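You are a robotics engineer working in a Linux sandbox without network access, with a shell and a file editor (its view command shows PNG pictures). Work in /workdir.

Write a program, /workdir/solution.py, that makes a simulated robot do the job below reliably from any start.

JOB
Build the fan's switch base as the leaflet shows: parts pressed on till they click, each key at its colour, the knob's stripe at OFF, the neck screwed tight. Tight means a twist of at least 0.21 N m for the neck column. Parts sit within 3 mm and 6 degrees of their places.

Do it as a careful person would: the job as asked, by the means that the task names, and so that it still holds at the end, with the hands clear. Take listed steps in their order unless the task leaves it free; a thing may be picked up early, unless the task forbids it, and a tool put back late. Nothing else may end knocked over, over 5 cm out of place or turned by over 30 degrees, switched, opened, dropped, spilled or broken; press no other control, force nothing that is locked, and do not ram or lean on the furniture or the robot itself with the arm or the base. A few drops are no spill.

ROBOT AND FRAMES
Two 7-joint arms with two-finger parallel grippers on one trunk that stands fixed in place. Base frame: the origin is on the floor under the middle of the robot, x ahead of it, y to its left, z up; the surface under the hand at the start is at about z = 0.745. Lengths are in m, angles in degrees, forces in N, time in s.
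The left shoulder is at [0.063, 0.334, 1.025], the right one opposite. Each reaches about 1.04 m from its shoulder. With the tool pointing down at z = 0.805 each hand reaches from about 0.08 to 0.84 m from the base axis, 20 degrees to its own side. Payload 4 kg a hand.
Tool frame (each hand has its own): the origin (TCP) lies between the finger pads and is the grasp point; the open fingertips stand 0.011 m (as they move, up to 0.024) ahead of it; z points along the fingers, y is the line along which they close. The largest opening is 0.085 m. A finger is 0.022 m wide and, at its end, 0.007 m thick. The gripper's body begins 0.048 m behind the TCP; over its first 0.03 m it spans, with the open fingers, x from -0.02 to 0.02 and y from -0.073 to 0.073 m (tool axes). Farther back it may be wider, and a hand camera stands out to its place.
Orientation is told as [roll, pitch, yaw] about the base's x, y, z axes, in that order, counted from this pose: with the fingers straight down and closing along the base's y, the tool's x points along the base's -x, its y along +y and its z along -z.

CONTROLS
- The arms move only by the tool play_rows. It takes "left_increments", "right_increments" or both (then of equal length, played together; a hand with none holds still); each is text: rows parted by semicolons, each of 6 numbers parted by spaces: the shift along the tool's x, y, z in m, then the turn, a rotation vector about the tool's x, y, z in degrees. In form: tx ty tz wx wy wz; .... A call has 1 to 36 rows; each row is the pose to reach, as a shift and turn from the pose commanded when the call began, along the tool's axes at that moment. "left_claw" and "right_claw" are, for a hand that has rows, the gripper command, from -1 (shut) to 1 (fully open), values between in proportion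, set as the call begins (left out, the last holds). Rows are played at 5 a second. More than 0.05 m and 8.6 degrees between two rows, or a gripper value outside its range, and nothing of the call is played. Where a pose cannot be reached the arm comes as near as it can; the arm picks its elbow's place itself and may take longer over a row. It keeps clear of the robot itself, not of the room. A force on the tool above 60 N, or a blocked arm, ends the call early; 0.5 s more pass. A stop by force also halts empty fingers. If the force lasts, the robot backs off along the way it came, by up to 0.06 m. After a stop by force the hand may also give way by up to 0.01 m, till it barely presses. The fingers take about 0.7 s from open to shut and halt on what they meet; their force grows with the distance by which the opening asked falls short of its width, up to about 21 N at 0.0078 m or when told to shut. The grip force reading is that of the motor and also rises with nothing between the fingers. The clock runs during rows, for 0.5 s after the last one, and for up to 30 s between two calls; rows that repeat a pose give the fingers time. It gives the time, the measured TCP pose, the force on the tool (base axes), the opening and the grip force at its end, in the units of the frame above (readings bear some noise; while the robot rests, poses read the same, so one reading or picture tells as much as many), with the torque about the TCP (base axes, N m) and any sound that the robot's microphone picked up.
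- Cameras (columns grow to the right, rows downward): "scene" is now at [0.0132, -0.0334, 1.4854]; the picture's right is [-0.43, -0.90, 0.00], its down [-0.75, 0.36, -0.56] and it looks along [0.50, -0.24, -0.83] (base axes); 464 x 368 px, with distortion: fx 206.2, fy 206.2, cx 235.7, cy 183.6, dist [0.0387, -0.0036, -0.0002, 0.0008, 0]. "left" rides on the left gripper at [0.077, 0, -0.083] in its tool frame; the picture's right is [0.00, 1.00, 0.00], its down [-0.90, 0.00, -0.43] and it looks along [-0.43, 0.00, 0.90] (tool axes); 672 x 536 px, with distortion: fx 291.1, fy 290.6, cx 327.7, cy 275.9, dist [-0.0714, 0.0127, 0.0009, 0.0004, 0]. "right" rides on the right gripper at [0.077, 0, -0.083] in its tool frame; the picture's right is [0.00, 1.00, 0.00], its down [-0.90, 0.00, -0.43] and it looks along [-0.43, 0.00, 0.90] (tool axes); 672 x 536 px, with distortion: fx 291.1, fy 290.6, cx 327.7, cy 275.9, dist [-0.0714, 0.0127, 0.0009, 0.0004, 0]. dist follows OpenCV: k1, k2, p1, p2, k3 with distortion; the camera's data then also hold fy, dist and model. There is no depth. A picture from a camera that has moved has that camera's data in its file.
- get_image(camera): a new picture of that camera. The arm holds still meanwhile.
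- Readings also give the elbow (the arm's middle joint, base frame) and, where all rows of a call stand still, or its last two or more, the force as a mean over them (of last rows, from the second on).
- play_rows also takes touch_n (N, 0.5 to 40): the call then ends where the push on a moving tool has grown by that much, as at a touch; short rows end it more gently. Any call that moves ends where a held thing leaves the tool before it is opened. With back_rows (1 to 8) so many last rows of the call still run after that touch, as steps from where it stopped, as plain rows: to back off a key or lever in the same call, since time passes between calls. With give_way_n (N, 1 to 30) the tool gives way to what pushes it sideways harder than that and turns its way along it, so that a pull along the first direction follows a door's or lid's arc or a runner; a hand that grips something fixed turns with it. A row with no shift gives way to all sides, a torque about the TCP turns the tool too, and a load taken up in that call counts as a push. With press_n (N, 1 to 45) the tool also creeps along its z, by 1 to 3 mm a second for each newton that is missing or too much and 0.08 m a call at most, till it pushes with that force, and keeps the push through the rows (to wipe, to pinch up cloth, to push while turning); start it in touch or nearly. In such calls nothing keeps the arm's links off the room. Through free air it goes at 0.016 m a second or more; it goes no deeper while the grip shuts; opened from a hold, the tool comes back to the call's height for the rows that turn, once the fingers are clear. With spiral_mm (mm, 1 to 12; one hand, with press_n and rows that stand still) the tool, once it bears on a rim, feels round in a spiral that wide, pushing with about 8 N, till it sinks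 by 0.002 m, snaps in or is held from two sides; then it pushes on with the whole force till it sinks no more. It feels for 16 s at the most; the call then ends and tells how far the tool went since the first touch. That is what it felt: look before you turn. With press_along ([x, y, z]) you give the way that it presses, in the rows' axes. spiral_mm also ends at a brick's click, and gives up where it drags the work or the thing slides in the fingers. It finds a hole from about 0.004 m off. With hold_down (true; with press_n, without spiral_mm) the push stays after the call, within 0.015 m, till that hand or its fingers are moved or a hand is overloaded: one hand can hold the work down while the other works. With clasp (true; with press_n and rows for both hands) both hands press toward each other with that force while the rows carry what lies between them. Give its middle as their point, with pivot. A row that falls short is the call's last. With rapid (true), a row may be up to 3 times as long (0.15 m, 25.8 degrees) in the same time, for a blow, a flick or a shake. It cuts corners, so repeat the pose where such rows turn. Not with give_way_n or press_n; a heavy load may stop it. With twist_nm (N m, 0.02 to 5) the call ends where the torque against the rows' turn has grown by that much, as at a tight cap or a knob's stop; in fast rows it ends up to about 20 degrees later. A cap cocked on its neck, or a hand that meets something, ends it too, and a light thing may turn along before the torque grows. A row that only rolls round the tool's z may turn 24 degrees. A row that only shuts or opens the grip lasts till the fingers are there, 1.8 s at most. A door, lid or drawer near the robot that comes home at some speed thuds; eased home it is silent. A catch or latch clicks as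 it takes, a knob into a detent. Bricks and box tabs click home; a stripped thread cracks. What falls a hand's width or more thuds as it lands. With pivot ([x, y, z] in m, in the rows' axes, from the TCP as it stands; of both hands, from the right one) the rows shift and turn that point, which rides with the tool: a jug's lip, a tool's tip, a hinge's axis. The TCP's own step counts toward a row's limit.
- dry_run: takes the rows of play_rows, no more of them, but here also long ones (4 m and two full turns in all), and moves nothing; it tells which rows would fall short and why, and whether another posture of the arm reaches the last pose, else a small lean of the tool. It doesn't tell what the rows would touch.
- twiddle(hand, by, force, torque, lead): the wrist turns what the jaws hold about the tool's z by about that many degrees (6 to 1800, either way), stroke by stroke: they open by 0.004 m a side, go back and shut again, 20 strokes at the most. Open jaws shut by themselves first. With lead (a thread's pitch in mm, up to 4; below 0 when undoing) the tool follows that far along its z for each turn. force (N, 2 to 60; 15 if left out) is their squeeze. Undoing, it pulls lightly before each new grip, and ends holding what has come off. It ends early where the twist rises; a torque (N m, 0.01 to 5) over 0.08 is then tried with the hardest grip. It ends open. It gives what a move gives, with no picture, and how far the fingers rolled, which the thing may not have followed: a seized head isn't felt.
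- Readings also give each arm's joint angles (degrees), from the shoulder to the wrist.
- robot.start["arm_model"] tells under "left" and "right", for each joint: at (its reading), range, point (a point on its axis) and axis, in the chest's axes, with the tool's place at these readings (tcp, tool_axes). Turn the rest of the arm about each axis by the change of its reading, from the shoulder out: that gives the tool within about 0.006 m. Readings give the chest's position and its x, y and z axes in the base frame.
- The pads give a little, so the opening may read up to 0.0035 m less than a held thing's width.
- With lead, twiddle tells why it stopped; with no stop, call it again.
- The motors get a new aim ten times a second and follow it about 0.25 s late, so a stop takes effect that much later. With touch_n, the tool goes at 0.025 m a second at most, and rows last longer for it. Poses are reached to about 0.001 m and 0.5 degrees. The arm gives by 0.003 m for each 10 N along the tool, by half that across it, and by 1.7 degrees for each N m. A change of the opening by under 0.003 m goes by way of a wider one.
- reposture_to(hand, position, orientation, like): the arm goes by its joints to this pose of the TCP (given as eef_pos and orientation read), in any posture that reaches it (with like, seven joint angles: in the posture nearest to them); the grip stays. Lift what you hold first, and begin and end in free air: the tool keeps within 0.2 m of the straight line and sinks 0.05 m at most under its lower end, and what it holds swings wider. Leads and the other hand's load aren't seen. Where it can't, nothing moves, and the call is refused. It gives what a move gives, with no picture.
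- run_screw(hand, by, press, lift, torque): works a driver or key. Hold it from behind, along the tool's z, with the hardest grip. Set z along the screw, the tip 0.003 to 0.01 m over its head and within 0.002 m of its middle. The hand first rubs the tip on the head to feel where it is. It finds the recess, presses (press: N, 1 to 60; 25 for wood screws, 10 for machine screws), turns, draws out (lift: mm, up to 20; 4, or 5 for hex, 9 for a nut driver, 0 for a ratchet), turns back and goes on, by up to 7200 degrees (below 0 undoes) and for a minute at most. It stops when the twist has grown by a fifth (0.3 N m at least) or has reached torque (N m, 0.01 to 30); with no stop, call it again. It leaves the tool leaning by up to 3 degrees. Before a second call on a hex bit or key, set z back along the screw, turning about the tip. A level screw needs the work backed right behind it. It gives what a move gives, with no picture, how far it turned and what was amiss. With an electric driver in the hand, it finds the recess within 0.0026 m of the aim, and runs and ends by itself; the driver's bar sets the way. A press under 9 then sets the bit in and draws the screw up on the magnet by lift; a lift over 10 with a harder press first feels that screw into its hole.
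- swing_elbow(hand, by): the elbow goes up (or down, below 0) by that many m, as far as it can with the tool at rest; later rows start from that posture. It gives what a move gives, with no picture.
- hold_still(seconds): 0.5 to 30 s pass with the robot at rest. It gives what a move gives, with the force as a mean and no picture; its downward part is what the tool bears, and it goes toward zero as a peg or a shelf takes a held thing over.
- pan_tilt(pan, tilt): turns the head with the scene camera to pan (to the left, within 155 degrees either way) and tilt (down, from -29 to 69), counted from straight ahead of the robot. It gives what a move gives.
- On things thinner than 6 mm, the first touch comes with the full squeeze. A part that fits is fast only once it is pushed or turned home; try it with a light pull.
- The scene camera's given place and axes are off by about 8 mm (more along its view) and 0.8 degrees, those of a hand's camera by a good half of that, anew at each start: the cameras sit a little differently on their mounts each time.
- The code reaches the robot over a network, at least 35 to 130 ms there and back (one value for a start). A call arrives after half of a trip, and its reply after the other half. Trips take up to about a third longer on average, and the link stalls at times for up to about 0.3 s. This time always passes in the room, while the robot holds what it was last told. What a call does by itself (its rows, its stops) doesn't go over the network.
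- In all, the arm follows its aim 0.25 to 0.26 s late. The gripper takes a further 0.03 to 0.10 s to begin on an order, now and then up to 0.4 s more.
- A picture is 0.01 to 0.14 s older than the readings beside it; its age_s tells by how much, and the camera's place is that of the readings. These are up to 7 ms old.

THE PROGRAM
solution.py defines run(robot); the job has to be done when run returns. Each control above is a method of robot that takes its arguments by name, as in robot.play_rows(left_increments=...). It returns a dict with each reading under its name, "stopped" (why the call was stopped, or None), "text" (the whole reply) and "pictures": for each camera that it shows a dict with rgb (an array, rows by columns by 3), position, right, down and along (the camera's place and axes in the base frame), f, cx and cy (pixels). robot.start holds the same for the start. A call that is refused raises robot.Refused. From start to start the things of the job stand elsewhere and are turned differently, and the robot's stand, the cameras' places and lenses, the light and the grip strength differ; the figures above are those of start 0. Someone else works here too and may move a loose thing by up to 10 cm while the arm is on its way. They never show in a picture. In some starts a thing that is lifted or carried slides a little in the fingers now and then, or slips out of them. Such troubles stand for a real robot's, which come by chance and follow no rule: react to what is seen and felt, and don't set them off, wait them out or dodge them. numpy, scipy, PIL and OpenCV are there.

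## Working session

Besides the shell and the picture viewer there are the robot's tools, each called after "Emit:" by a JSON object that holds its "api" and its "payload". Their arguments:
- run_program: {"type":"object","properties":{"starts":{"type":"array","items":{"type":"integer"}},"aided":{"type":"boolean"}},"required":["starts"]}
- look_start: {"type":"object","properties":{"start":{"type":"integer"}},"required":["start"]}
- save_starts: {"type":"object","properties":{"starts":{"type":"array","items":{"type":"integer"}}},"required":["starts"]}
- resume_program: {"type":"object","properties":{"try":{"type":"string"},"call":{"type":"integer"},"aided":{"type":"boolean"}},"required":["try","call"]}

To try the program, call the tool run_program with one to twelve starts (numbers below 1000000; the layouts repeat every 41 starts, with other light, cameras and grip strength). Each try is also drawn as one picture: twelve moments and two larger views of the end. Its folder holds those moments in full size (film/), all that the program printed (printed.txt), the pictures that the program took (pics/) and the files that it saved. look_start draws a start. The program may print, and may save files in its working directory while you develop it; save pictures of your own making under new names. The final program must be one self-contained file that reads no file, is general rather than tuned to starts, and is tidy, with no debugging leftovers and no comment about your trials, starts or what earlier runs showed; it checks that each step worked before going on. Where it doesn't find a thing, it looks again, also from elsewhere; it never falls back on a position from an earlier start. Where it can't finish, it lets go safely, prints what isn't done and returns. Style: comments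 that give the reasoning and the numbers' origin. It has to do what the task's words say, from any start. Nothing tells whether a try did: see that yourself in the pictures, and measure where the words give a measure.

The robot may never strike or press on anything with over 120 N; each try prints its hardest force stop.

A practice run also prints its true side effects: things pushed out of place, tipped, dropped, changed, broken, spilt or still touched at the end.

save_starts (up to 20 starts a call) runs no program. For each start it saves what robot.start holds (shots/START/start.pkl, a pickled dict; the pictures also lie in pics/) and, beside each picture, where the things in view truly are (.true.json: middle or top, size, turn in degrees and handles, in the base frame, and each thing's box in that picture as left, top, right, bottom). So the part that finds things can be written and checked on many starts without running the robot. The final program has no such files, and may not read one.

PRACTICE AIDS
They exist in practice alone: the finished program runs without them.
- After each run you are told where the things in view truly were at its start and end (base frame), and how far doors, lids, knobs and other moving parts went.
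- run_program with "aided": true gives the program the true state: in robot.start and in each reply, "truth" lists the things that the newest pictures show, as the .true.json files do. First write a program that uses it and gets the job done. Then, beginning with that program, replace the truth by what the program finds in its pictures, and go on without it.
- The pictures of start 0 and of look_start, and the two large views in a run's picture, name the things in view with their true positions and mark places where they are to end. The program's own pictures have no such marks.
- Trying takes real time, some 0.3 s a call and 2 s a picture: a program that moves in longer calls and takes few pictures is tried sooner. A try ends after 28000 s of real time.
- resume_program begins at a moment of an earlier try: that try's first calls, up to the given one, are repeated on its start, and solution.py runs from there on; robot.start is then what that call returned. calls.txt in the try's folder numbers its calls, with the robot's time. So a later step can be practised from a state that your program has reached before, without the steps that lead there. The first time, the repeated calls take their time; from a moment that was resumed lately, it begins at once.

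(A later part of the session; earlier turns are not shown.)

Emit:
{"api": "run_program", "payload": {"starts": [155,123,125,126,127,128,132,133,134,136,137,139]}}

```text
start 155: the program ran to its end; ended at 878 s after 441 calls; force stops 0; side effects: none; picture: runs/040_start155/film.png
truly, at the start (base frame, m): iron ballast weight middle [0.557, 0.03, 0.762], turned 63.0 degrees; top panel middle [0.761, -0.495, 0.764], turned -90.0 degrees; capacitor middle [0.748, -0.08, 0.766], turned -66.0 degrees; key switch block middle [0.522, -0.077, 0.765], turned -90.0 degrees; clockwork timer middle [0.82, -0.01, 0.774], turned -112.0 degrees; neck column middle [0.574, -0.169, 0.796], turned 158.0 degrees; speed key middle [0.634, -0.513, 0.761], turned 99.0 degrees; speed key middle [0.602, -0.379, 0.761], turned -12.0 degrees; speed key middle [0.574, -0.645, 0.758], turned 157.0 degrees; speed key middle [0.546, -0.449, 0.752], turned -99.0 degrees; timer knob middle [0.813, -0.144, 0.762], turned -169.0 degrees; lamp lens middle [0.511, -0.272, 0.752], turned 167.0 degrees; desk fan foot middle [0.713, -0.28, 0.785], turned -90.0 degrees; switch parts board middle [0.713, -0.28, 0.749], turned -90.0 degrees
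truly, at the end (base frame, m): iron ballast weight middle [0.737, -0.234, 0.775], turned 90.0 degrees; top panel middle [0.711, -0.281, 0.794], turned -90.0 degrees; capacitor middle [0.71, -0.281, 0.776], turned -90.0 degrees; key switch block middle [0.669, -0.281, 0.785], turned -90.0 degrees; clockwork timer middle [0.731, -0.332, 0.786], turned -90.0 degrees; neck column middle [0.751, -0.28, 0.847], turned 122.0 degrees; speed key middle [0.666, -0.237, 0.805], turned 90.0 degrees; speed key middle [0.666, -0.266, 0.805], turned -90.0 degrees; speed key middle [0.666, -0.295, 0.805], turned 90.0 degrees; speed key middle [0.667, -0.324, 0.805], turned -90.0 degrees; timer knob middle [0.732, -0.336, 0.805], turned -89.0 degrees; lamp lens middle [0.731, -0.229, 0.801], turned 159.0 degrees; desk fan foot middle [0.711, -0.281, 0.785], turned -90.0 degrees; switch parts board middle [0.713, -0.28, 0.749], turned -90.0 degrees
The switch base is built.

start 123: the program ran to its end; ended at 843 s after 380 calls; force stops 0; side effects: none; picture: runs/040_start123/film.png
truly, at the start (base frame, m): iron ballast weight middle [0.452, -0.119, 0.761], turned -8.0 degrees; top panel middle [0.709, -0.596, 0.763], turned -2.0 degrees; capacitor middle [0.474, -0.312, 0.766], turned 71.0 degrees; key switch block middle [0.552, -0.044, 0.774], turned 12.0 degrees; clockwork timer middle [0.509, 0.028, 0.774], turned -132.0 degrees; neck column middle [0.669, -0.128, 0.796], turned -145.0 degrees; speed key middle [0.387, -0.536, 0.752], turned -172.0 degrees; speed key middle [0.457, -0.386, 0.756], turned 104.0 degrees; speed key middle [0.513, -0.665, 0.752], turned -3.0 degrees; speed key middle [0.497, -0.519, 0.761], turned -177.0 degrees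; timer knob middle [0.464, -0.234, 0.759], turned -97.0 degrees; lamp lens middle [0.789, -0.026, 0.752], turned -58.0 degrees; yellow t-shirt middle [0.561, 0.258, 0.777], its own corners (two of the hem, then the upper outer ends) [[0.54, 0.315, 0.746], [0.587, 0.265, 0.746], [0.551, 0.152, 0.749], [0.525, 0.23, 0.746]], the middle of its top edge [0.528, 0.243, 0.804], 18% lying open; desk fan foot middle [0.613, -0.28, 0.785], turned -90.0 degrees; switch parts board middle [0.613, -0.28, 0.749], turned -90.0 degrees
truly, at the end (base frame, m): iron ballast weight middle [0.637, -0.237, 0.775], turned -91.0 degrees; top panel middle [0.611, -0.282, 0.794], turned -90.0 degrees; capacitor middle [0.609, -0.283, 0.776], turned 90.0 degrees; key switch block middle [0.569, -0.283, 0.785], turned -90.0 degrees; clockwork timer middle [0.631, -0.335, 0.786], turned -89.0 degrees; neck column middle [0.651, -0.283, 0.847], turned -158.0 degrees; speed key middle [0.566, -0.239, 0.805], turned -91.0 degrees; speed key middle [0.566, -0.268, 0.805], turned 90.0 degrees; speed key middle [0.566, -0.297, 0.805], turned 89.0 degrees; speed key middle [0.566, -0.326, 0.805], turned -90.0 degrees; timer knob middle [0.631, -0.339, 0.805], turned -90.0 degrees; lamp lens middle [0.632, -0.23, 0.801], turned -72.0 degrees; desk fan foot middle [0.611, -0.283, 0.785], turned -90.0 degrees; switch parts board middle [0.613, -0.28, 0.749], turned -90.0 degrees; yellow t-shirt middle [0.561, 0.258, 0.777], its own corners (two of the hem, then the upper outer ends) [[0.54, 0.315, 0.746], [0.587, 0.265, 0.746], [0.551, 0.152, 0.749], [0.525, 0.23, 0.746]], the middle of its top edge [0.528, 0.243, 0.804], 18% lying open
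capacitor: it slipped out of the fingers
timer: it slipped out of the fingers
The switch base is built.

start 125: the program ran to its end; ended at 702 s after 304 calls; force stops 0; side effects: none; picture: runs/040_start125/film.png
truly, at the start (base frame, m): iron ballast weight middle [0.83, -0.061, 0.765], turned -177.0 degrees; top panel middle [0.761, -0.495, 0.764], turned -90.0 degrees; capacitor middle [0.531, 0.006, 0.757], turned -107.0 degrees; key switch block middle [0.541, -0.213, 0.771], turned -36.0 degrees; clockwork timer middle [0.736, 0.033, 0.774], turned 165.0 degrees; neck column middle [0.628, 0.008, 0.796], turned -18.0 degrees; speed key middle [0.515, -0.433, 0.752], turned -72.0 degrees; speed key middle [0.589, -0.372, 0.761], turned -10.0 degrees; speed key middle [0.712, -0.623, 0.761], turned 22.0 degrees; speed key middle [0.477, -0.37, 0.752], turned 140.0 degrees; timer knob middle [0.526, -0.098, 0.753], turned -67.0 degrees; lamp lens middle [0.627, 0.11, 0.752], turned 171.0 degrees
truly, at the end (base frame, m): iron ballast weight middle [0.737, -0.234, 0.775], turned -89.0 degrees; top panel middle [0.711, -0.28, 0.794], turned -89.0 degrees; capacitor middle [0.71, -0.28, 0.776], turned -89.0 degrees; key switch block middle [0.67, -0.28, 0.785], turned -89.0 degrees; clockwork timer middle [0.732, -0.332, 0.786], turned -89.0 degrees; neck column middle [0.752, -0.279, 0.847], turned -58.0 degrees; speed key middle [0.666, -0.237, 0.805], turned -90.0 degrees; speed key middle [0.666, -0.266, 0.805], turned 92.0 degrees; speed key middle [0.667, -0.295, 0.805], turned 91.0 degrees; speed key middle [0.667, -0.324, 0.805], turned 91.0 degrees; timer knob middle [0.732, -0.335, 0.805], turned -91.0 degrees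; lamp lens middle [0.731, -0.228, 0.801], turned 135.0 degrees; desk fan foot middle [0.712, -0.28, 0.785], turned -89.0 degrees; switch parts board middle [0.713, -0.28, 0.749], turned -90.0 degrees
The switch base is built.

start 126: the program ran to its end; ended at 621 s after 264 calls; force stops 0; side effects: none; picture: runs/040_start126/film.png
truly, at the start (base frame, m): iron ballast weight middle [0.751, -0.12, 0.765], turned -80.0 degrees; top panel middle [0.711, -0.495, 0.764], turned -90.0 degrees; capacitor middle [0.702, 0.134, 0.757], turned -177.0 degrees; key switch block middle [0.552, -0.066, 0.774], turned -83.0 degrees; clockwork timer middle [0.602, 0.073, 0.774], turned -76.0 degrees; neck column middle [0.726, -0.043, 0.796], turned 85.0 degrees; speed key middle [0.587, -0.55, 0.761], turned 148.0 degrees; speed key middle [0.541, -0.424, 0.761], turned 28.0 degrees; speed key middle [0.462, -0.59, 0.752], turned 111.0 degrees; speed key middle [0.464, -0.422, 0.752], turned -80.0 degrees; timer knob middle [0.551, -0.26, 0.762], turned 102.0 degrees; lamp lens middle [0.484, -0.155, 0.752], turned 6.0 degrees; yellow t-shirt middle [0.611, 0.258, 0.777], its own corners (two of the hem, then the upper outer ends) [[0.59, 0.315, 0.746], [0.637, 0.265, 0.746], [0.601, 0.152, 0.749], [0.575, 0.23, 0.746]], the middle of its top edge [0.578, 0.243, 0.804], 18% lying open; desk fan foot middle [0.663, -0.28, 0.785], turned -90.0 degrees; switch parts board middle [0.663, -0.28, 0.749], turned -90.0 degrees
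truly, at the end (base frame, m): iron ballast weight middle [0.69, -0.233, 0.775], turned -90.0 degrees; top panel middle [0.664, -0.279, 0.794], turned -90.0 degrees; capacitor middle [0.662, -0.28, 0.776], turned 90.0 degrees; key switch block middle [0.621, -0.28, 0.785], turned -90.0 degrees; clockwork timer middle [0.684, -0.332, 0.786], turned -90.0 degrees; neck column middle [0.703, -0.28, 0.847], turned 60.0 degrees; speed key middle [0.618, -0.236, 0.805], turned -90.0 degrees; speed key middle [0.618, -0.265, 0.805], turned 90.0 degrees; speed key middle [0.618, -0.294, 0.805], turned 91.0 degrees; speed key middle [0.618, -0.323, 0.805], turned -90.0 degrees; timer knob middle [0.684, -0.336, 0.805], turned -90.0 degrees; lamp lens middle [0.684, -0.227, 0.801], turned -20.0 degrees; desk fan foot middle [0.663, -0.28, 0.785], turned -90.0 degrees; switch parts board middle [0.663, -0.28, 0.749], turned -90.0 degrees
The switch base is built.

start 127: the program ran to its end; ended at 728 s after 306 calls; force stops 0; side effects: none; picture: runs/040_start127/film.png
truly, at the start (base frame, m): iron ballast weight middle [0.681, 0.035, 0.765], turned 1.0 degrees; top panel middle [0.761, -0.495, 0.764], turned -90.0 degrees; capacitor middle [0.741, 0.028, 0.766], turned 50.0 degrees; key switch block middle [0.582, -0.227, 0.774], turned -58.0 degrees; clockwork timer middle [0.831, -0.039, 0.774], turned 95.0 degrees; neck column middle [0.596, 0.039, 0.796], turned 130.0 degrees; speed key middle [0.458, -0.424, 0.752], turned 89.0 degrees; speed key middle [0.491, -0.358, 0.752], turned -88.0 degrees; speed key middle [0.668, -0.715, 0.752], turned -167.0 degrees; speed key middle [0.623, -0.475, 0.761], turned -90.0 degrees; timer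 knob middle [0.659, -0.117, 0.762], turned -113.0 degrees; yellow t-shirt middle [0.661, 0.258, 0.777], its own corners (two of the hem, then the upper outer ends) [[0.64, 0.315, 0.746], [0.687, 0.265, 0.746], [0.651, 0.152, 0.749], [0.625, 0.23, 0.746]], the middle of its top edge [0.628, 0.243, 0.804], 18% lying open
truly, at the end (base frame, m): iron ballast weight middle [0.74, -0.234, 0.775], turned -90.0 degrees; top panel middle [0.714, -0.28, 0.794], turned -90.0 degrees; capacitor middle [0.712, -0.28, 0.777], turned 90.0 degrees; clockwork timer middle [0.733, -0.332, 0.786], turned -90.0 degrees; neck column middle [0.753, -0.28, 0.847], turned 89.0 degrees; speed key middle [0.668, -0.236, 0.805], turned 90.0 degrees; speed key middle [0.668, -0.265, 0.805], turned -90.0 degrees; speed key middle [0.668, -0.294, 0.805], turned -90.0 degrees; speed key middle [0.668, -0.323, 0.805], turned -90.0 degrees; timer knob middle [0.733, -0.336, 0.805], turned -90.0 degrees; desk fan foot middle [0.713, -0.28, 0.785], turned -90.0 degrees; switch parts board middle [0.713, -0.28, 0.749], turned -90.0 degrees
The switch base is built.

start 128: the program ran to its end; ended at 734 s after 343 calls; force stops 0; side effects: none; picture: runs/040_start128/film.png
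truly, at the start (base frame, m): iron ballast weight middle [0.52, -0.164, 0.756], turned -78.0 degrees; top panel middle [0.761, -0.495, 0.764], turned -90.0 degrees; capacitor middle [0.747, -0.05, 0.766], turned 28.0 degrees; key switch block middle [0.595, 0.059, 0.774], turned 82.0 degrees; clockwork timer middle [0.829, 0.045, 0.774], turned -52.0 degrees; neck column middle [0.671, -0.022, 0.796], turned 149.0 degrees; speed key middle [0.635, -0.608, 0.761], turned -8.0 degrees; speed key middle [0.564, -0.435, 0.758], turned 13.0 degrees; speed key middle [0.73, -0.627, 0.761], turned 122.0 degrees; speed key middle [0.528, -0.497, 0.752], turned 110.0 degrees; timer knob middle [0.517, -0.09, 0.753], turned -66.0 degrees; lamp lens middle [0.634, -0.082, 0.761], turned 81.0 degrees; yellow t-shirt middle [0.661, 0.258, 0.777], its own corners (two of the hem, then the upper outer ends) [[0.64, 0.315, 0.746], [0.687, 0.265, 0.746], [0.651, 0.152, 0.749], [0.625, 0.23, 0.746]], the middle of its top edge [0.628, 0.243, 0.804], 18% lying open
truly, at the end (base frame, m): top panel middle [0.713, -0.28, 0.794], turned -90.0 degrees; capacitor middle [0.712, -0.28, 0.776], turned -90.0 degrees; key switch block middle [0.671, -0.28, 0.785], turned -90.0 degrees; clockwork timer middle [0.733, -0.332, 0.784], turned -90.0 degrees; neck column middle [0.753, -0.28, 0.847], turned 104.0 degrees; speed key middle [0.668, -0.237, 0.805], turned 89.0 degrees; speed key middle [0.668, -0.266, 0.805], turned 90.0 degrees; speed key middle [0.668, -0.295, 0.805], turned 89.0 degrees; speed key middle [0.668, -0.324, 0.805], turned 90.0 degrees; timer knob middle [0.733, -0.336, 0.804], turned -91.0 degrees; desk fan foot middle [0.713, -0.28, 0.785], turned -90.0 degrees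; switch parts board middle [0.713, -0.28, 0.749], turned -90.0 degrees
weight: it is no longer where it was
The switch base is built.

start 132: the program ran to its end; ended at 751 s after 357 calls; force stops 0; side effects: none; picture: runs/040_start132/film.png
truly, at the start (base frame, m): iron ballast weight middle [0.735, -0.071, 0.765], turned -8.0 degrees; top panel middle [0.761, -0.495, 0.764], turned -90.0 degrees; capacitor middle [0.758, 0.09, 0.763], turned -65.0 degrees; key switch block middle [0.582, 0.002, 0.774], turned 72.0 degrees; clockwork timer middle [0.984, -0.013, 0.765], turned 111.0 degrees; neck column middle [0.643, -0.034, 0.796], turned -161.0 degrees; speed key middle [0.592, -0.557, 0.761], turned 45.0 degrees; speed key middle [0.47, -0.386, 0.752], turned -140.0 degrees; speed key middle [0.499, -0.578, 0.752], turned 178.0 degrees; speed key middle [0.499, -0.441, 0.752], turned -23.0 degrees; timer knob middle [0.593, -0.201, 0.762], turned 89.0 degrees; lamp lens middle [0.676, -0.139, 0.761], turned 1.0 degrees; desk fan foot middle [0.713, -0.28, 0.785], turned -90.0 degrees; switch parts board middle [0.713, -0.28, 0.749], turned -90.0 degrees; yellow t-shirt middle [0.661, 0.258, 0.777], its own corners (two of the hem, then the upper outer ends) [[0.64, 0.315, 0.746], [0.687, 0.265, 0.746], [0.651, 0.152, 0.749], [0.625, 0.23, 0.746]], the middle of its top edge [0.628, 0.243, 0.804], 18% lying open
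truly, at the end (base frame, m): iron ballast weight middle [0.74, -0.234, 0.775], turned -90.0 degrees; top panel middle [0.714, -0.28, 0.794], turned -90.0 degrees; capacitor middle [0.712, -0.28, 0.776], turned -90.0 degrees; key switch block middle [0.671, -0.28, 0.785], turned -90.0 degrees; clockwork timer middle [0.733, -0.332, 0.785], turned -90.0 degrees; neck column middle [0.753, -0.28, 0.847], turned 175.0 degrees; speed key middle [0.668, -0.236, 0.805], turned 90.0 degrees; speed key middle [0.668, -0.265, 0.805], turned -90.0 degrees; speed key middle [0.668, -0.294, 0.805], turned -89.0 degrees; speed key middle [0.668, -0.323, 0.805], turned 90.0 degrees; timer knob middle [0.733, -0.336, 0.804], turned -89.0 degrees; lamp lens middle [0.733, -0.228, 0.801], turned -8.0 degrees; desk fan foot middle [0.713, -0.28, 0.785], turned -90.0 degrees; switch parts board middle [0.713, -0.28, 0.749], turned -90.0 degrees
panel: it is no longer where it was
The switch base is built.

start 133: the program ran to its end; ended at 642 s after 278 calls; force stops 0; side effects: none; picture: runs/040_start133/film.png
truly, at the start (base frame, m): iron ballast weight middle [0.491, -0.403, 0.756], turned -34.0 degrees; top panel middle [0.736, -0.623, 0.764], turned 112.0 degrees; capacitor middle [0.564, -0.155, 0.763], turned 178.0 degrees; key switch block middle [0.762, -0.162, 0.774], turned 155.0 degrees; clockwork timer middle [0.774, -0.021, 0.774], turned -61.0 degrees; neck column middle [0.577, -0.058, 0.796], turned 143.0 degrees; speed key middle [0.601, -0.661, 0.761], turned 76.0 degrees; speed key middle [0.536, -0.507, 0.752], turned 99.0 degrees; speed key middle [0.522, -0.684, 0.752], turned -45.0 degrees; speed key middle [0.579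, -0.576, 0.761], turned -108.0 degrees; timer knob middle [0.606, -0.206, 0.762], turned 77.0 degrees; desk fan foot middle [0.713, -0.38, 0.785], turned -90.0 degrees; switch parts board middle [0.713, -0.38, 0.749], turned -90.0 degrees; yellow t-shirt middle [0.661, 0.158, 0.777], its own corners (two of the hem, then the upper outer ends) [[0.64, 0.215, 0.746], [0.687, 0.165, 0.746], [0.651, 0.052, 0.749], [0.625, 0.13, 0.746]], the middle of its top edge [0.628, 0.143, 0.804], 18% lying open
truly, at the end (base frame, m): iron ballast weight middle [0.74, -0.334, 0.775], turned -90.0 degrees; top panel middle [0.714, -0.38, 0.794], turned -90.0 degrees; capacitor middle [0.712, -0.38, 0.777], turned 90.0 degrees; key switch block middle [0.671, -0.38, 0.785], turned -90.0 degrees; clockwork timer middle [0.734, -0.432, 0.785], turned -90.0 degrees; neck column middle [0.753, -0.38, 0.847], turned 92.0 degrees; speed key middle [0.668, -0.336, 0.805], turned 90.0 degrees; speed key middle [0.668, -0.365, 0.805], turned 90.0 degrees; speed key middle [0.668, -0.394, 0.805], turned -90.0 degrees; speed key middle [0.668, -0.423, 0.805], turned -90.0 degrees; timer knob middle [0.734, -0.436, 0.805], turned -90.0 degrees; desk fan foot middle [0.713, -0.38, 0.785], turned -90.0 degrees; switch parts board middle [0.713, -0.38, 0.749], turned -90.0 degrees
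panel: it is no longer where it was
The switch base is built.

start 134: the program ran to its end; ended at 821 s after 379 calls; force stops 0; side effects: none; picture: runs/040_start134/film.png
truly, at the start (base frame, m): iron ballast weight middle [0.43, -0.039, 0.756], turned 154.0 degrees; top panel middle [0.661, -0.495, 0.764], turned -90.0 degrees; capacitor middle [0.78, -0.009, 0.757], turned -117.0 degrees; key switch block middle [0.649, -0.152, 0.774], turned 2.0 degrees; clockwork timer middle [0.375, -0.209, 0.765], turned -31.0 degrees; neck column middle [0.418, -0.254, 0.76], turned 111.0 degrees; speed key middle [0.459, -0.499, 0.756], turned 173.0 degrees; speed key middle [0.45, -0.371, 0.752], turned 45.0 degrees; speed key middle [0.584, -0.614, 0.761], turned 116.0 degrees; speed key middle [0.539, -0.481, 0.761], turned 151.0 degrees; timer knob middle [0.606, -0.029, 0.762], turned -73.0 degrees; lamp lens middle [0.427, -0.292, 0.752], turned -177.0 degrees; desk fan foot middle [0.613, -0.28, 0.785], turned -90.0 degrees; switch parts board middle [0.613, -0.28, 0.749], turned -90.0 degrees; yellow t-shirt middle [0.561, 0.258, 0.777], its own corners (two of the hem, then the upper outer ends) [[0.54, 0.315, 0.746], [0.587, 0.265, 0.746], [0.551, 0.152, 0.749], [0.525, 0.23, 0.746]], the middle of its top edge [0.528, 0.243, 0.804], 18% lying open
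truly, at the end (base frame, m): iron ballast weight middle [0.638, -0.235, 0.775], turned -90.0 degrees; top panel middle [0.612, -0.281, 0.794], turned -90.0 degrees; capacitor middle [0.61, -0.281, 0.777], turned -90.0 degrees; key switch block middle [0.57, -0.281, 0.785], turned -90.0 degrees; clockwork timer middle [0.631, -0.333, 0.785], turned -90.0 degrees; neck column middle [0.652, -0.281, 0.847], turned -2.0 degrees; speed key middle [0.567, -0.238, 0.805], turned -91.0 degrees; speed key middle [0.567, -0.267, 0.805], turned 90.0 degrees; speed key middle [0.567, -0.296, 0.805], turned 90.0 degrees; speed key middle [0.567, -0.325, 0.805], turned -90.0 degrees; timer knob middle [0.631, -0.337, 0.804], turned -91.0 degrees; lamp lens middle [0.632, -0.229, 0.801], turned -155.0 degrees; desk fan foot middle [0.612, -0.281, 0.785], turned -90.0 degrees; switch parts board middle [0.613, -0.28, 0.749], turned -90.0 degrees; yellow t-shirt middle [0.561, 0.258, 0.777], its own corners (two of the hem, then the upper outer ends) [[0.54, 0.315, 0.746], [0.587, 0.265, 0.746], [0.551, 0.152, 0.749], [0.525, 0.23, 0.746]], the middle of its top edge [0.528, 0.243, 0.804], 18% lying open
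weight: it slipped out of the fingers
capacitor: it is no longer where it was
The switch base is built.

start 136: the program ran to its end; ended at 721 s after 309 calls; force stops 0; side effects: none; picture: runs/040_start136/film.png
truly, at the start (base frame, m): iron ballast weight middle [0.782, 0.005, 0.765], turned -93.0 degrees; top panel middle [0.675, -0.499, 0.764], turned -21.0 degrees; capacitor middle [0.771, -0.207, 0.766], turned 129.0 degrees; key switch block middle [0.584, 0.001, 0.774], turned -177.0 degrees; clockwork timer middle [0.647, 0.093, 0.771], turned -9.0 degrees; neck column middle [0.552, -0.257, 0.796], turned 99.0 degrees; speed key middle [0.449, -0.59, 0.752], turned -135.0 degrees; speed key middle [0.422, -0.358, 0.752], turned -59.0 degrees; speed key middle [0.576, -0.632, 0.761], turned -90.0 degrees; speed key middle [0.458, -0.486, 0.752], turned 76.0 degrees; timer knob middle [0.538, -0.173, 0.762], turned -142.0 degrees; lamp lens middle [0.682, -0.085, 0.761], turned -178.0 degrees; yellow t-shirt middle [0.611, 0.258, 0.777], its own corners (two of the hem, then the upper outer ends) [[0.59, 0.315, 0.746], [0.637, 0.265, 0.746], [0.601, 0.152, 0.749], [0.575, 0.23, 0.746]], the middle of its top edge [0.578, 0.243, 0.804], 18% lying open; desk fan foot middle [0.663, -0.28, 0.785], turned -90.0 degrees; switch parts board middle [0.663, -0.28, 0.749], turned -90.0 degrees
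truly, at the end (base frame, m): iron ballast weight middle [0.69, -0.233, 0.775], turned 90.0 degrees; top panel middle [0.664, -0.279, 0.794], turned -90.0 degrees; capacitor middle [0.662, -0.28, 0.777], turned 90.0 degrees; key switch block middle [0.622, -0.28, 0.785], turned -90.0 degrees; clockwork timer middle [0.684, -0.332, 0.784], turned -90.0 degrees; neck column middle [0.704, -0.279, 0.847], turned 96.0 degrees; speed key middle [0.619, -0.236, 0.805], turned -90.0 degrees; speed key middle [0.619, -0.265, 0.805], turned -90.0 degrees; speed key middle [0.619, -0.294, 0.805], turned -90.0 degrees; speed key middle [0.619, -0.323, 0.805], turned 90.0 degrees; timer knob middle [0.684, -0.336, 0.804], turned -88.0 degrees; lamp lens middle [0.684, -0.227, 0.801], turned 163.0 degrees; desk fan foot middle [0.664, -0.279, 0.785], turned -90.0 degrees; switch parts board middle [0.663, -0.28, 0.749], turned -90.0 degrees
The switch base is built.

start 137: the program ran to its end; ended at 680 s after 299 calls; force stops 0; side effects: none; picture: runs/040_start137/film.png
truly, at the start (base frame, m): iron ballast weight middle [0.618, -0.117, 0.765], turned 52.0 degrees; top panel middle [0.712, -0.52, 0.764], turned -2.0 degrees; capacitor middle [0.485, -0.004, 0.757], turned -107.0 degrees; key switch block middle [0.882, 0.029, 0.771], turned 35.0 degrees; clockwork timer middle [0.578, 0.039, 0.774], turned 21.0 degrees; neck column middle [0.736, -0.049, 0.796], turned 36.0 degrees; speed key middle [0.426, -0.408, 0.752], turned -50.0 degrees; speed key middle [0.589, -0.419, 0.761], turned 50.0 degrees; speed key middle [0.522, -0.595, 0.752], turned -52.0 degrees; speed key middle [0.579, -0.47, 0.761], turned -171.0 degrees; timer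 knob middle [0.527, -0.192, 0.753], turned -128.0 degrees; lamp lens middle [0.509, -0.241, 0.752], turned -51.0 degrees; yellow t-shirt middle [0.661, 0.258, 0.777], its own corners (two of the hem, then the upper outer ends) [[0.64, 0.315, 0.746], [0.687, 0.265, 0.746], [0.651, 0.152, 0.749], [0.625, 0.23, 0.746]], the middle of its top edge [0.628, 0.243, 0.804], 18% lying open; desk fan foot middle [0.713, -0.28, 0.785], turned -90.0 degrees; switch parts board middle [0.713, -0.28, 0.749], turned -90.0 degrees
truly, at the end (base frame, m): iron ballast weight middle [0.739, -0.234, 0.775], turned 90.0 degrees; top panel middle [0.713, -0.28, 0.794], turned -90.0 degrees; capacitor middle [0.711, -0.28, 0.776], turned -90.0 degrees; key switch block middle [0.671, -0.28, 0.785], turned -90.0 degrees; clockwork timer middle [0.734, -0.332, 0.784], turned -90.0 degrees; neck column middle [0.753, -0.28, 0.847], turned 1.0 degrees; speed key middle [0.668, -0.236, 0.805], turned -91.0 degrees; speed key middle [0.668, -0.265, 0.805], turned 90.0 degrees; speed key middle [0.668, -0.294, 0.805], turned -90.0 degrees; speed key middle [0.668, -0.323, 0.805], turned -90.0 degrees; timer knob middle [0.734, -0.336, 0.804], turned -90.0 degrees; lamp lens middle [0.733, -0.228, 0.801], turned -38.0 degrees; desk fan foot middle [0.713, -0.28, 0.785], turned -90.0 degrees; switch parts board middle [0.713, -0.28, 0.749], turned -90.0 degrees
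weight: it is no longer where it was
The switch base is built.

start 139: the program ran to its end; ended at 781 s after 357 calls; force stops 0; side effects: none; picture: runs/040_start139/film.png
truly, at the start (base frame, m): iron ballast weight middle [0.862, 0.034, 0.756], turned 130.0 degrees; top panel middle [0.661, -0.495, 0.764], turned -90.0 degrees; capacitor middle [0.776, -0.01, 0.751], turned -66.0 degrees; key switch block middle [0.603, -0.03, 0.774], turned -87.0 degrees; clockwork timer middle [0.479, -0.082, 0.774], turned -133.0 degrees; neck column middle [0.556, 0.069, 0.796], turned 30.0 degrees; speed key middle [0.47, -0.569, 0.76], turned -133.0 degrees; speed key middle [0.505, -0.375, 0.761], turned 12.0 degrees; speed key middle [0.489, -0.721, 0.752], turned 117.0 degrees; speed key middle [0.486, -0.472, 0.761], turned -169.0 degrees; timer knob middle [0.56, -0.148, 0.762], turned -13.0 degrees; lamp lens middle [0.42, -0.378, 0.752], turned 60.0 degrees; yellow t-shirt middle [0.561, 0.258, 0.777], its own corners (two of the hem, then the upper outer ends) [[0.54, 0.315, 0.746], [0.587, 0.265, 0.746], [0.551, 0.152, 0.749], [0.525, 0.23, 0.746]], the middle of its top edge [0.528, 0.243, 0.804], 18% lying open; desk fan foot middle [0.613, -0.28, 0.785], turned -90.0 degrees; switch parts board middle [0.613, -0.28, 0.749], turned -90.0 degrees
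truly, at the end (base frame, m): iron ballast weight middle [0.637, -0.237, 0.775], turned 90.0 degrees; top panel middle [0.612, -0.283, 0.794], turned -90.0 degrees; capacitor middle [0.61, -0.283, 0.776], turned 90.0 degrees; key switch block middle [0.57, -0.283, 0.785], turned -90.0 degrees; neck column middle [0.652, -0.283, 0.847], turned -17.0 degrees; speed key middle [0.567, -0.239, 0.805], turned -90.0 degrees; speed key middle [0.567, -0.268, 0.805], turned 90.0 degrees; speed key middle [0.567, -0.297, 0.805], turned 89.0 degrees; speed key middle [0.566, -0.326, 0.805], turned -90.0 degrees; timer knob middle [0.631, -0.339, 0.804], turned -90.0 degrees; lamp lens middle [0.632, -0.231, 0.801], turned 79.0 degrees; desk fan foot middle [0.612, -0.283, 0.785], turned -90.0 degrees; switch parts board middle [0.613, -0.28, 0.749], turned -90.0 degrees; yellow t-shirt middle [0.561, 0.258, 0.777], its own corners (two of the hem, then the upper outer ends) [[0.54, 0.315, 0.746], [0.587, 0.265, 0.746], [0.551, 0.152, 0.749], [0.525, 0.23, 0.746]], the middle of its top edge [0.528, 0.243, 0.804], 18% lying open
weight: the arm did not get where it should (out of reach)
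The switch base is built.
```

View /workdir/runs/040_start155/film.png

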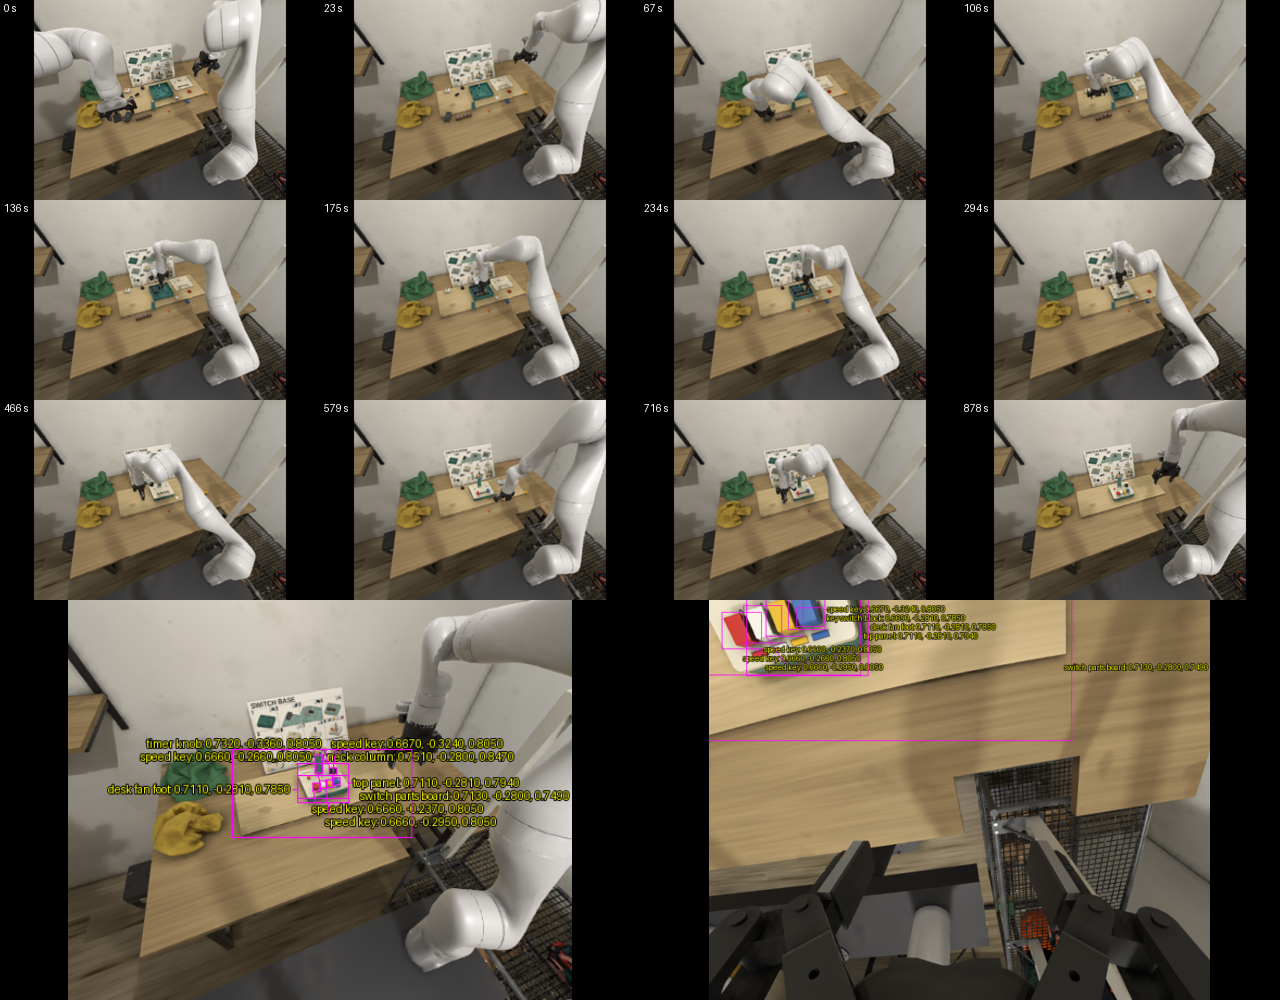

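```bash
cd /workdir; cp -r src dev/bak/src_1310; for r in runs/040_*; do echo $r; grep "!!!" $r/steps.txt | cut -c1-150; grep "twidd" $r/steps.txt | cut -c1-330; done
```

```text
runs/040_start123
 51   118 !!! capacitor: it slipped out of the fingers
116   233 !!! timer: it slipped out of the fingers
380   843 !!! The switch base is built.
176   415   twidd x1 {'by': 1700, 'force': 30, 'torque': 0.28, 'lead': 1.5} p=[ 651.  -282.6  865.3] F=[ 0.4 -0.6  0.4] w=44.6 q6,7=71,-162 sw=-32 rk=0.26  {'fingers rolled': 800.0}
177   481   twidd x1 {'by': 900.0, 'force': 30, 'torque': 0.28, 'lead': 1.5} p=[ 651.5 -282.6  863.4] F=[-0.2  0.  -0.2] w=44.6 q6,7=66,-51 sw=-8 rk=0.26 the twist at the wrist rose to the torque asked for {'fingers rolled': 630.0}
runs/040_start125
304   702 !!! The switch base is built.
161   390   twidd x1 {'by': 1700, 'force': 30, 'torque': 0.28, 'lead': 1.5} p=[ 751.7 -279.7  864.4] F=[ 0.  -0.2  0.3] w=44.8 q6,7=87,-155 sw=-21 rk=0.26  {'fingers rolled': 740.0}
162   460   twidd x1 {'by': 960.0, 'force': 30, 'torque': 0.28, 'lead': 1.5} p=[ 751.7 -279.7  861.8] F=[0.3 0.5 0.2] w=44.8 q6,7=85,-90 sw=-11 rk=0.26 the twist at the wrist rose to the torque asked for {'fingers rolled': 682.0}
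runs/040_start126
264   621 !!! The switch base is built.
144   336   twidd x1 {'by': 1700, 'force': 30, 'torque': 0.28, 'lead': 1.5} p=[ 703.5 -279.7  865.5] F=[0.  0.  0.8] w=44.5 q6,7=77,-160 sw=-29 rk=0.26  {'fingers rolled': 770.0}
145   404   twidd x1 {'by': 930.0, 'force': 30, 'torque': 0.28, 'lead': 1.5} p=[ 703.  -279.4  864.9] F=[0.  1.  0.2] w=44.5 q6,7=73,-71 sw=-11 rk=0.26 the twist at the wrist rose to the torque asked for {'fingers rolled': 681.0}
runs/040_start127
306   728 !!! The switch base is built.
166   386   twidd x1 {'by': 1700, 'force': 30, 'torque': 0.28, 'lead': 1.5} p=[ 753.8 -280.   865.6] F=[ 0.3 -0.3  0.3] w=44.4 q6,7=85,-158 sw=-21 rk=0.26  {'fingers rolled': 760.0}
167   453   twidd x1 {'by': 940.0, 'force': 30, 'torque': 0.28, 'lead': 1.5} p=[ 753.4 -280.   864.9] F=[ 0.5  0.3 -0.6] w=44.4 q6,7=84,-74 sw=-9 rk=0.26 the twist at the wrist rose to the torque asked for {'fingers rolled': 681.0}
runs/040_start128
 27    71 !!! weight: it is no longer where it was
343   734 !!! The switch base is built.
185   399   twidd x1 {'by': 1700, 'force': 30, 'torque': 0.28, 'lead': 1.5} p=[ 752.9 -280.8  866.8] F=[ 0.  -0.5  0.4] w=44.4 q6,7=88,-157 sw=-19 rk=0.26  {'fingers rolled': 740.0}
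186   467   twidd x1 {'by': 960.0, 'force': 30, 'torque': 0.28, 'lead': 1.5} p=[ 753.5 -280.7  866.4] F=[0.2 0.6 0.6] w=44.4 q6,7=86,-93 sw=-11 rk=0.26 the twist at the wrist rose to the torque asked for {'fingers rolled': 681.0}
runs/040_start132
135   254 !!! panel: it is no longer where it was
357   751 !!! The switch base is built.
172   376   twidd x1 {'by': 1700, 'force': 30, 'torque': 0.28, 'lead': 1.5} p=[ 753.2 -280.   866.3] F=[ 0.1 -0.2 -0.7] w=44.9 q6,7=87,-154 sw=-18 rk=0.26  {'fingers rolled': 760.0}
173   444   twidd x1 {'by': 940.0, 'force': 30, 'torque': 0.28, 'lead': 1.5} p=[ 753.4 -280.4  864.3] F=[0.3 0.6 0.5] w=44.9 q6,7=85,-70 sw=-7 rk=0.26 the twist at the wrist rose to the torque asked for {'fingers rolled': 681.0}
runs/040_start133
120   232 !!! panel: it is no longer where it was
278   642 !!! The switch base is built.
158   364   twidd x1 {'by': 1700, 'force': 30, 'torque': 0.28, 'lead': 1.5} p=[ 753.7 -379.6  865.2] F=[0.3 0.1 0. ] w=44.5 q6,7=85,-153 sw=-16 rk=0.36  {'fingers rolled': 960.0}
159   418   twidd x1 {'by': 740.0, 'force': 30, 'torque': 0.28, 'lead': 1.5} p=[ 753.4 -380.1  864.6] F=[ 0.1 -0.9 -0.1] w=44.5 q6,7=84,-54 sw=-4 rk=0.35 the twist at the wrist rose to the torque asked for {'fingers rolled': 476.0}
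runs/040_start134
 32    75 !!! weight: it slipped out of the fingers
 83   186 !!! capacitor: it is no longer where it was
379   821 !!! The switch base is built.
226   495   twidd x1 {'by': 1700, 'force': 30, 'torque': 0.28, 'lead': 1.5} p=[ 652.3 -281.7  866. ] F=[ 0.3 -0.1  0.3] w=44.1 q6,7=70,-164 sw=-31 rk=0.26  {'fingers rolled': 790.0}
227   563   twidd x1 {'by': 910.0, 'force': 30, 'torque': 0.28, 'lead': 1.5} p=[ 651.2 -281.9  863.9] F=[-0.2 -0.4 -1.4] w=44.1 q6,7=62,-61 sw=-10 rk=0.26 the twist at the wrist rose to the torque asked for {'fingers rolled': 655.0}
runs/040_start136
309   721 !!! The switch base is built.
172   405   twidd x1 {'by': 1700, 'force': 30, 'torque': 0.28, 'lead': 1.5} p=[ 700.5 -279.8  872.6] F=[1.1 0.  0.8] w=43.9 q6,7=72,-157 sw=-26 rk=0.26  {'fingers rolled': 750.0}
173   475   twidd x1 {'by': 950.0, 'force': 30, 'torque': 0.28, 'lead': 1.5} p=[ 702.4 -280.5  873.7] F=[-0.5  0.6  0.6] w=43.7 q6,7=70,-84 sw=-13 rk=0.26 the twist at the wrist rose to the torque asked for {'fingers rolled': 682.0}
runs/040_start137
 27    70 !!! weight: it is no longer where it was
299   680 !!! The switch base is built.
175   397   twidd x1 {'by': 1700, 'force': 30, 'torque': 0.28, 'lead': 1.5} p=[ 752.9 -279.9  863.9] F=[ 0.6 -0.7  0.1] w=44.9 q6,7=87,-158 sw=-20 rk=0.26  {'fingers rolled': 760.0}
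176   464   twidd x1 {'by': 940.0, 'force': 30, 'torque': 0.28, 'lead': 1.5} p=[ 753.  -279.4  862. ] F=[-0.7  0.1 -0.1] w=44.9 q6,7=86,-74 sw=-7 rk=0.26 the twist at the wrist rose to the torque asked for {'fingers rolled': 682.0}
runs/040_start139
 31    81 !!! weight: the arm did not get where it should (out of reach)
357   781 !!! The switch base is built.
193   454   twidd x1 {'by': 1700, 'force': 30, 'torque': 0.28, 'lead': 1.5} p=[ 652.1 -282.9  866.5] F=[-0.1  0.8  0.3] w=44.7 q6,7=70,-166 sw=-33 rk=0.26  {'fingers rolled': 970.0}
194   507   twidd x1 {'by': 730.0, 'force': 30, 'torque': 0.28, 'lead': 1.5} p=[ 651.6 -282.3  865.3] F=[ 0.2 -0.3 -0.4] w=44.7 q6,7=67,-64 sw=-11 rk=0.26 the twist at the wrist rose to the torque asked for {'fingers rolled': 475.0}
runs/040_start155
441   878 !!! The switch base is built.
163   388   twidd x1 {'by': 1700, 'force': 30, 'torque': 0.28, 'lead': 1.5} p=[ 751.2 -280.2  865.1] F=[-0.3  0.7  0.4] w=44.7 q6,7=87,-157 sw=-23 rk=0.26  {'fingers rolled': 960.0}
164   440   twidd x1 {'by': 740.0, 'force': 30, 'torque': 0.28, 'lead': 1.5} p=[ 751.1 -279.8  863.9] F=[ 0.2 -0.4  0.3] w=44.6 q6,7=86,-54 sw=-6 rk=0.26 the twist at the wrist rose to the torque asked for {'fingers rolled': 476.0}
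```

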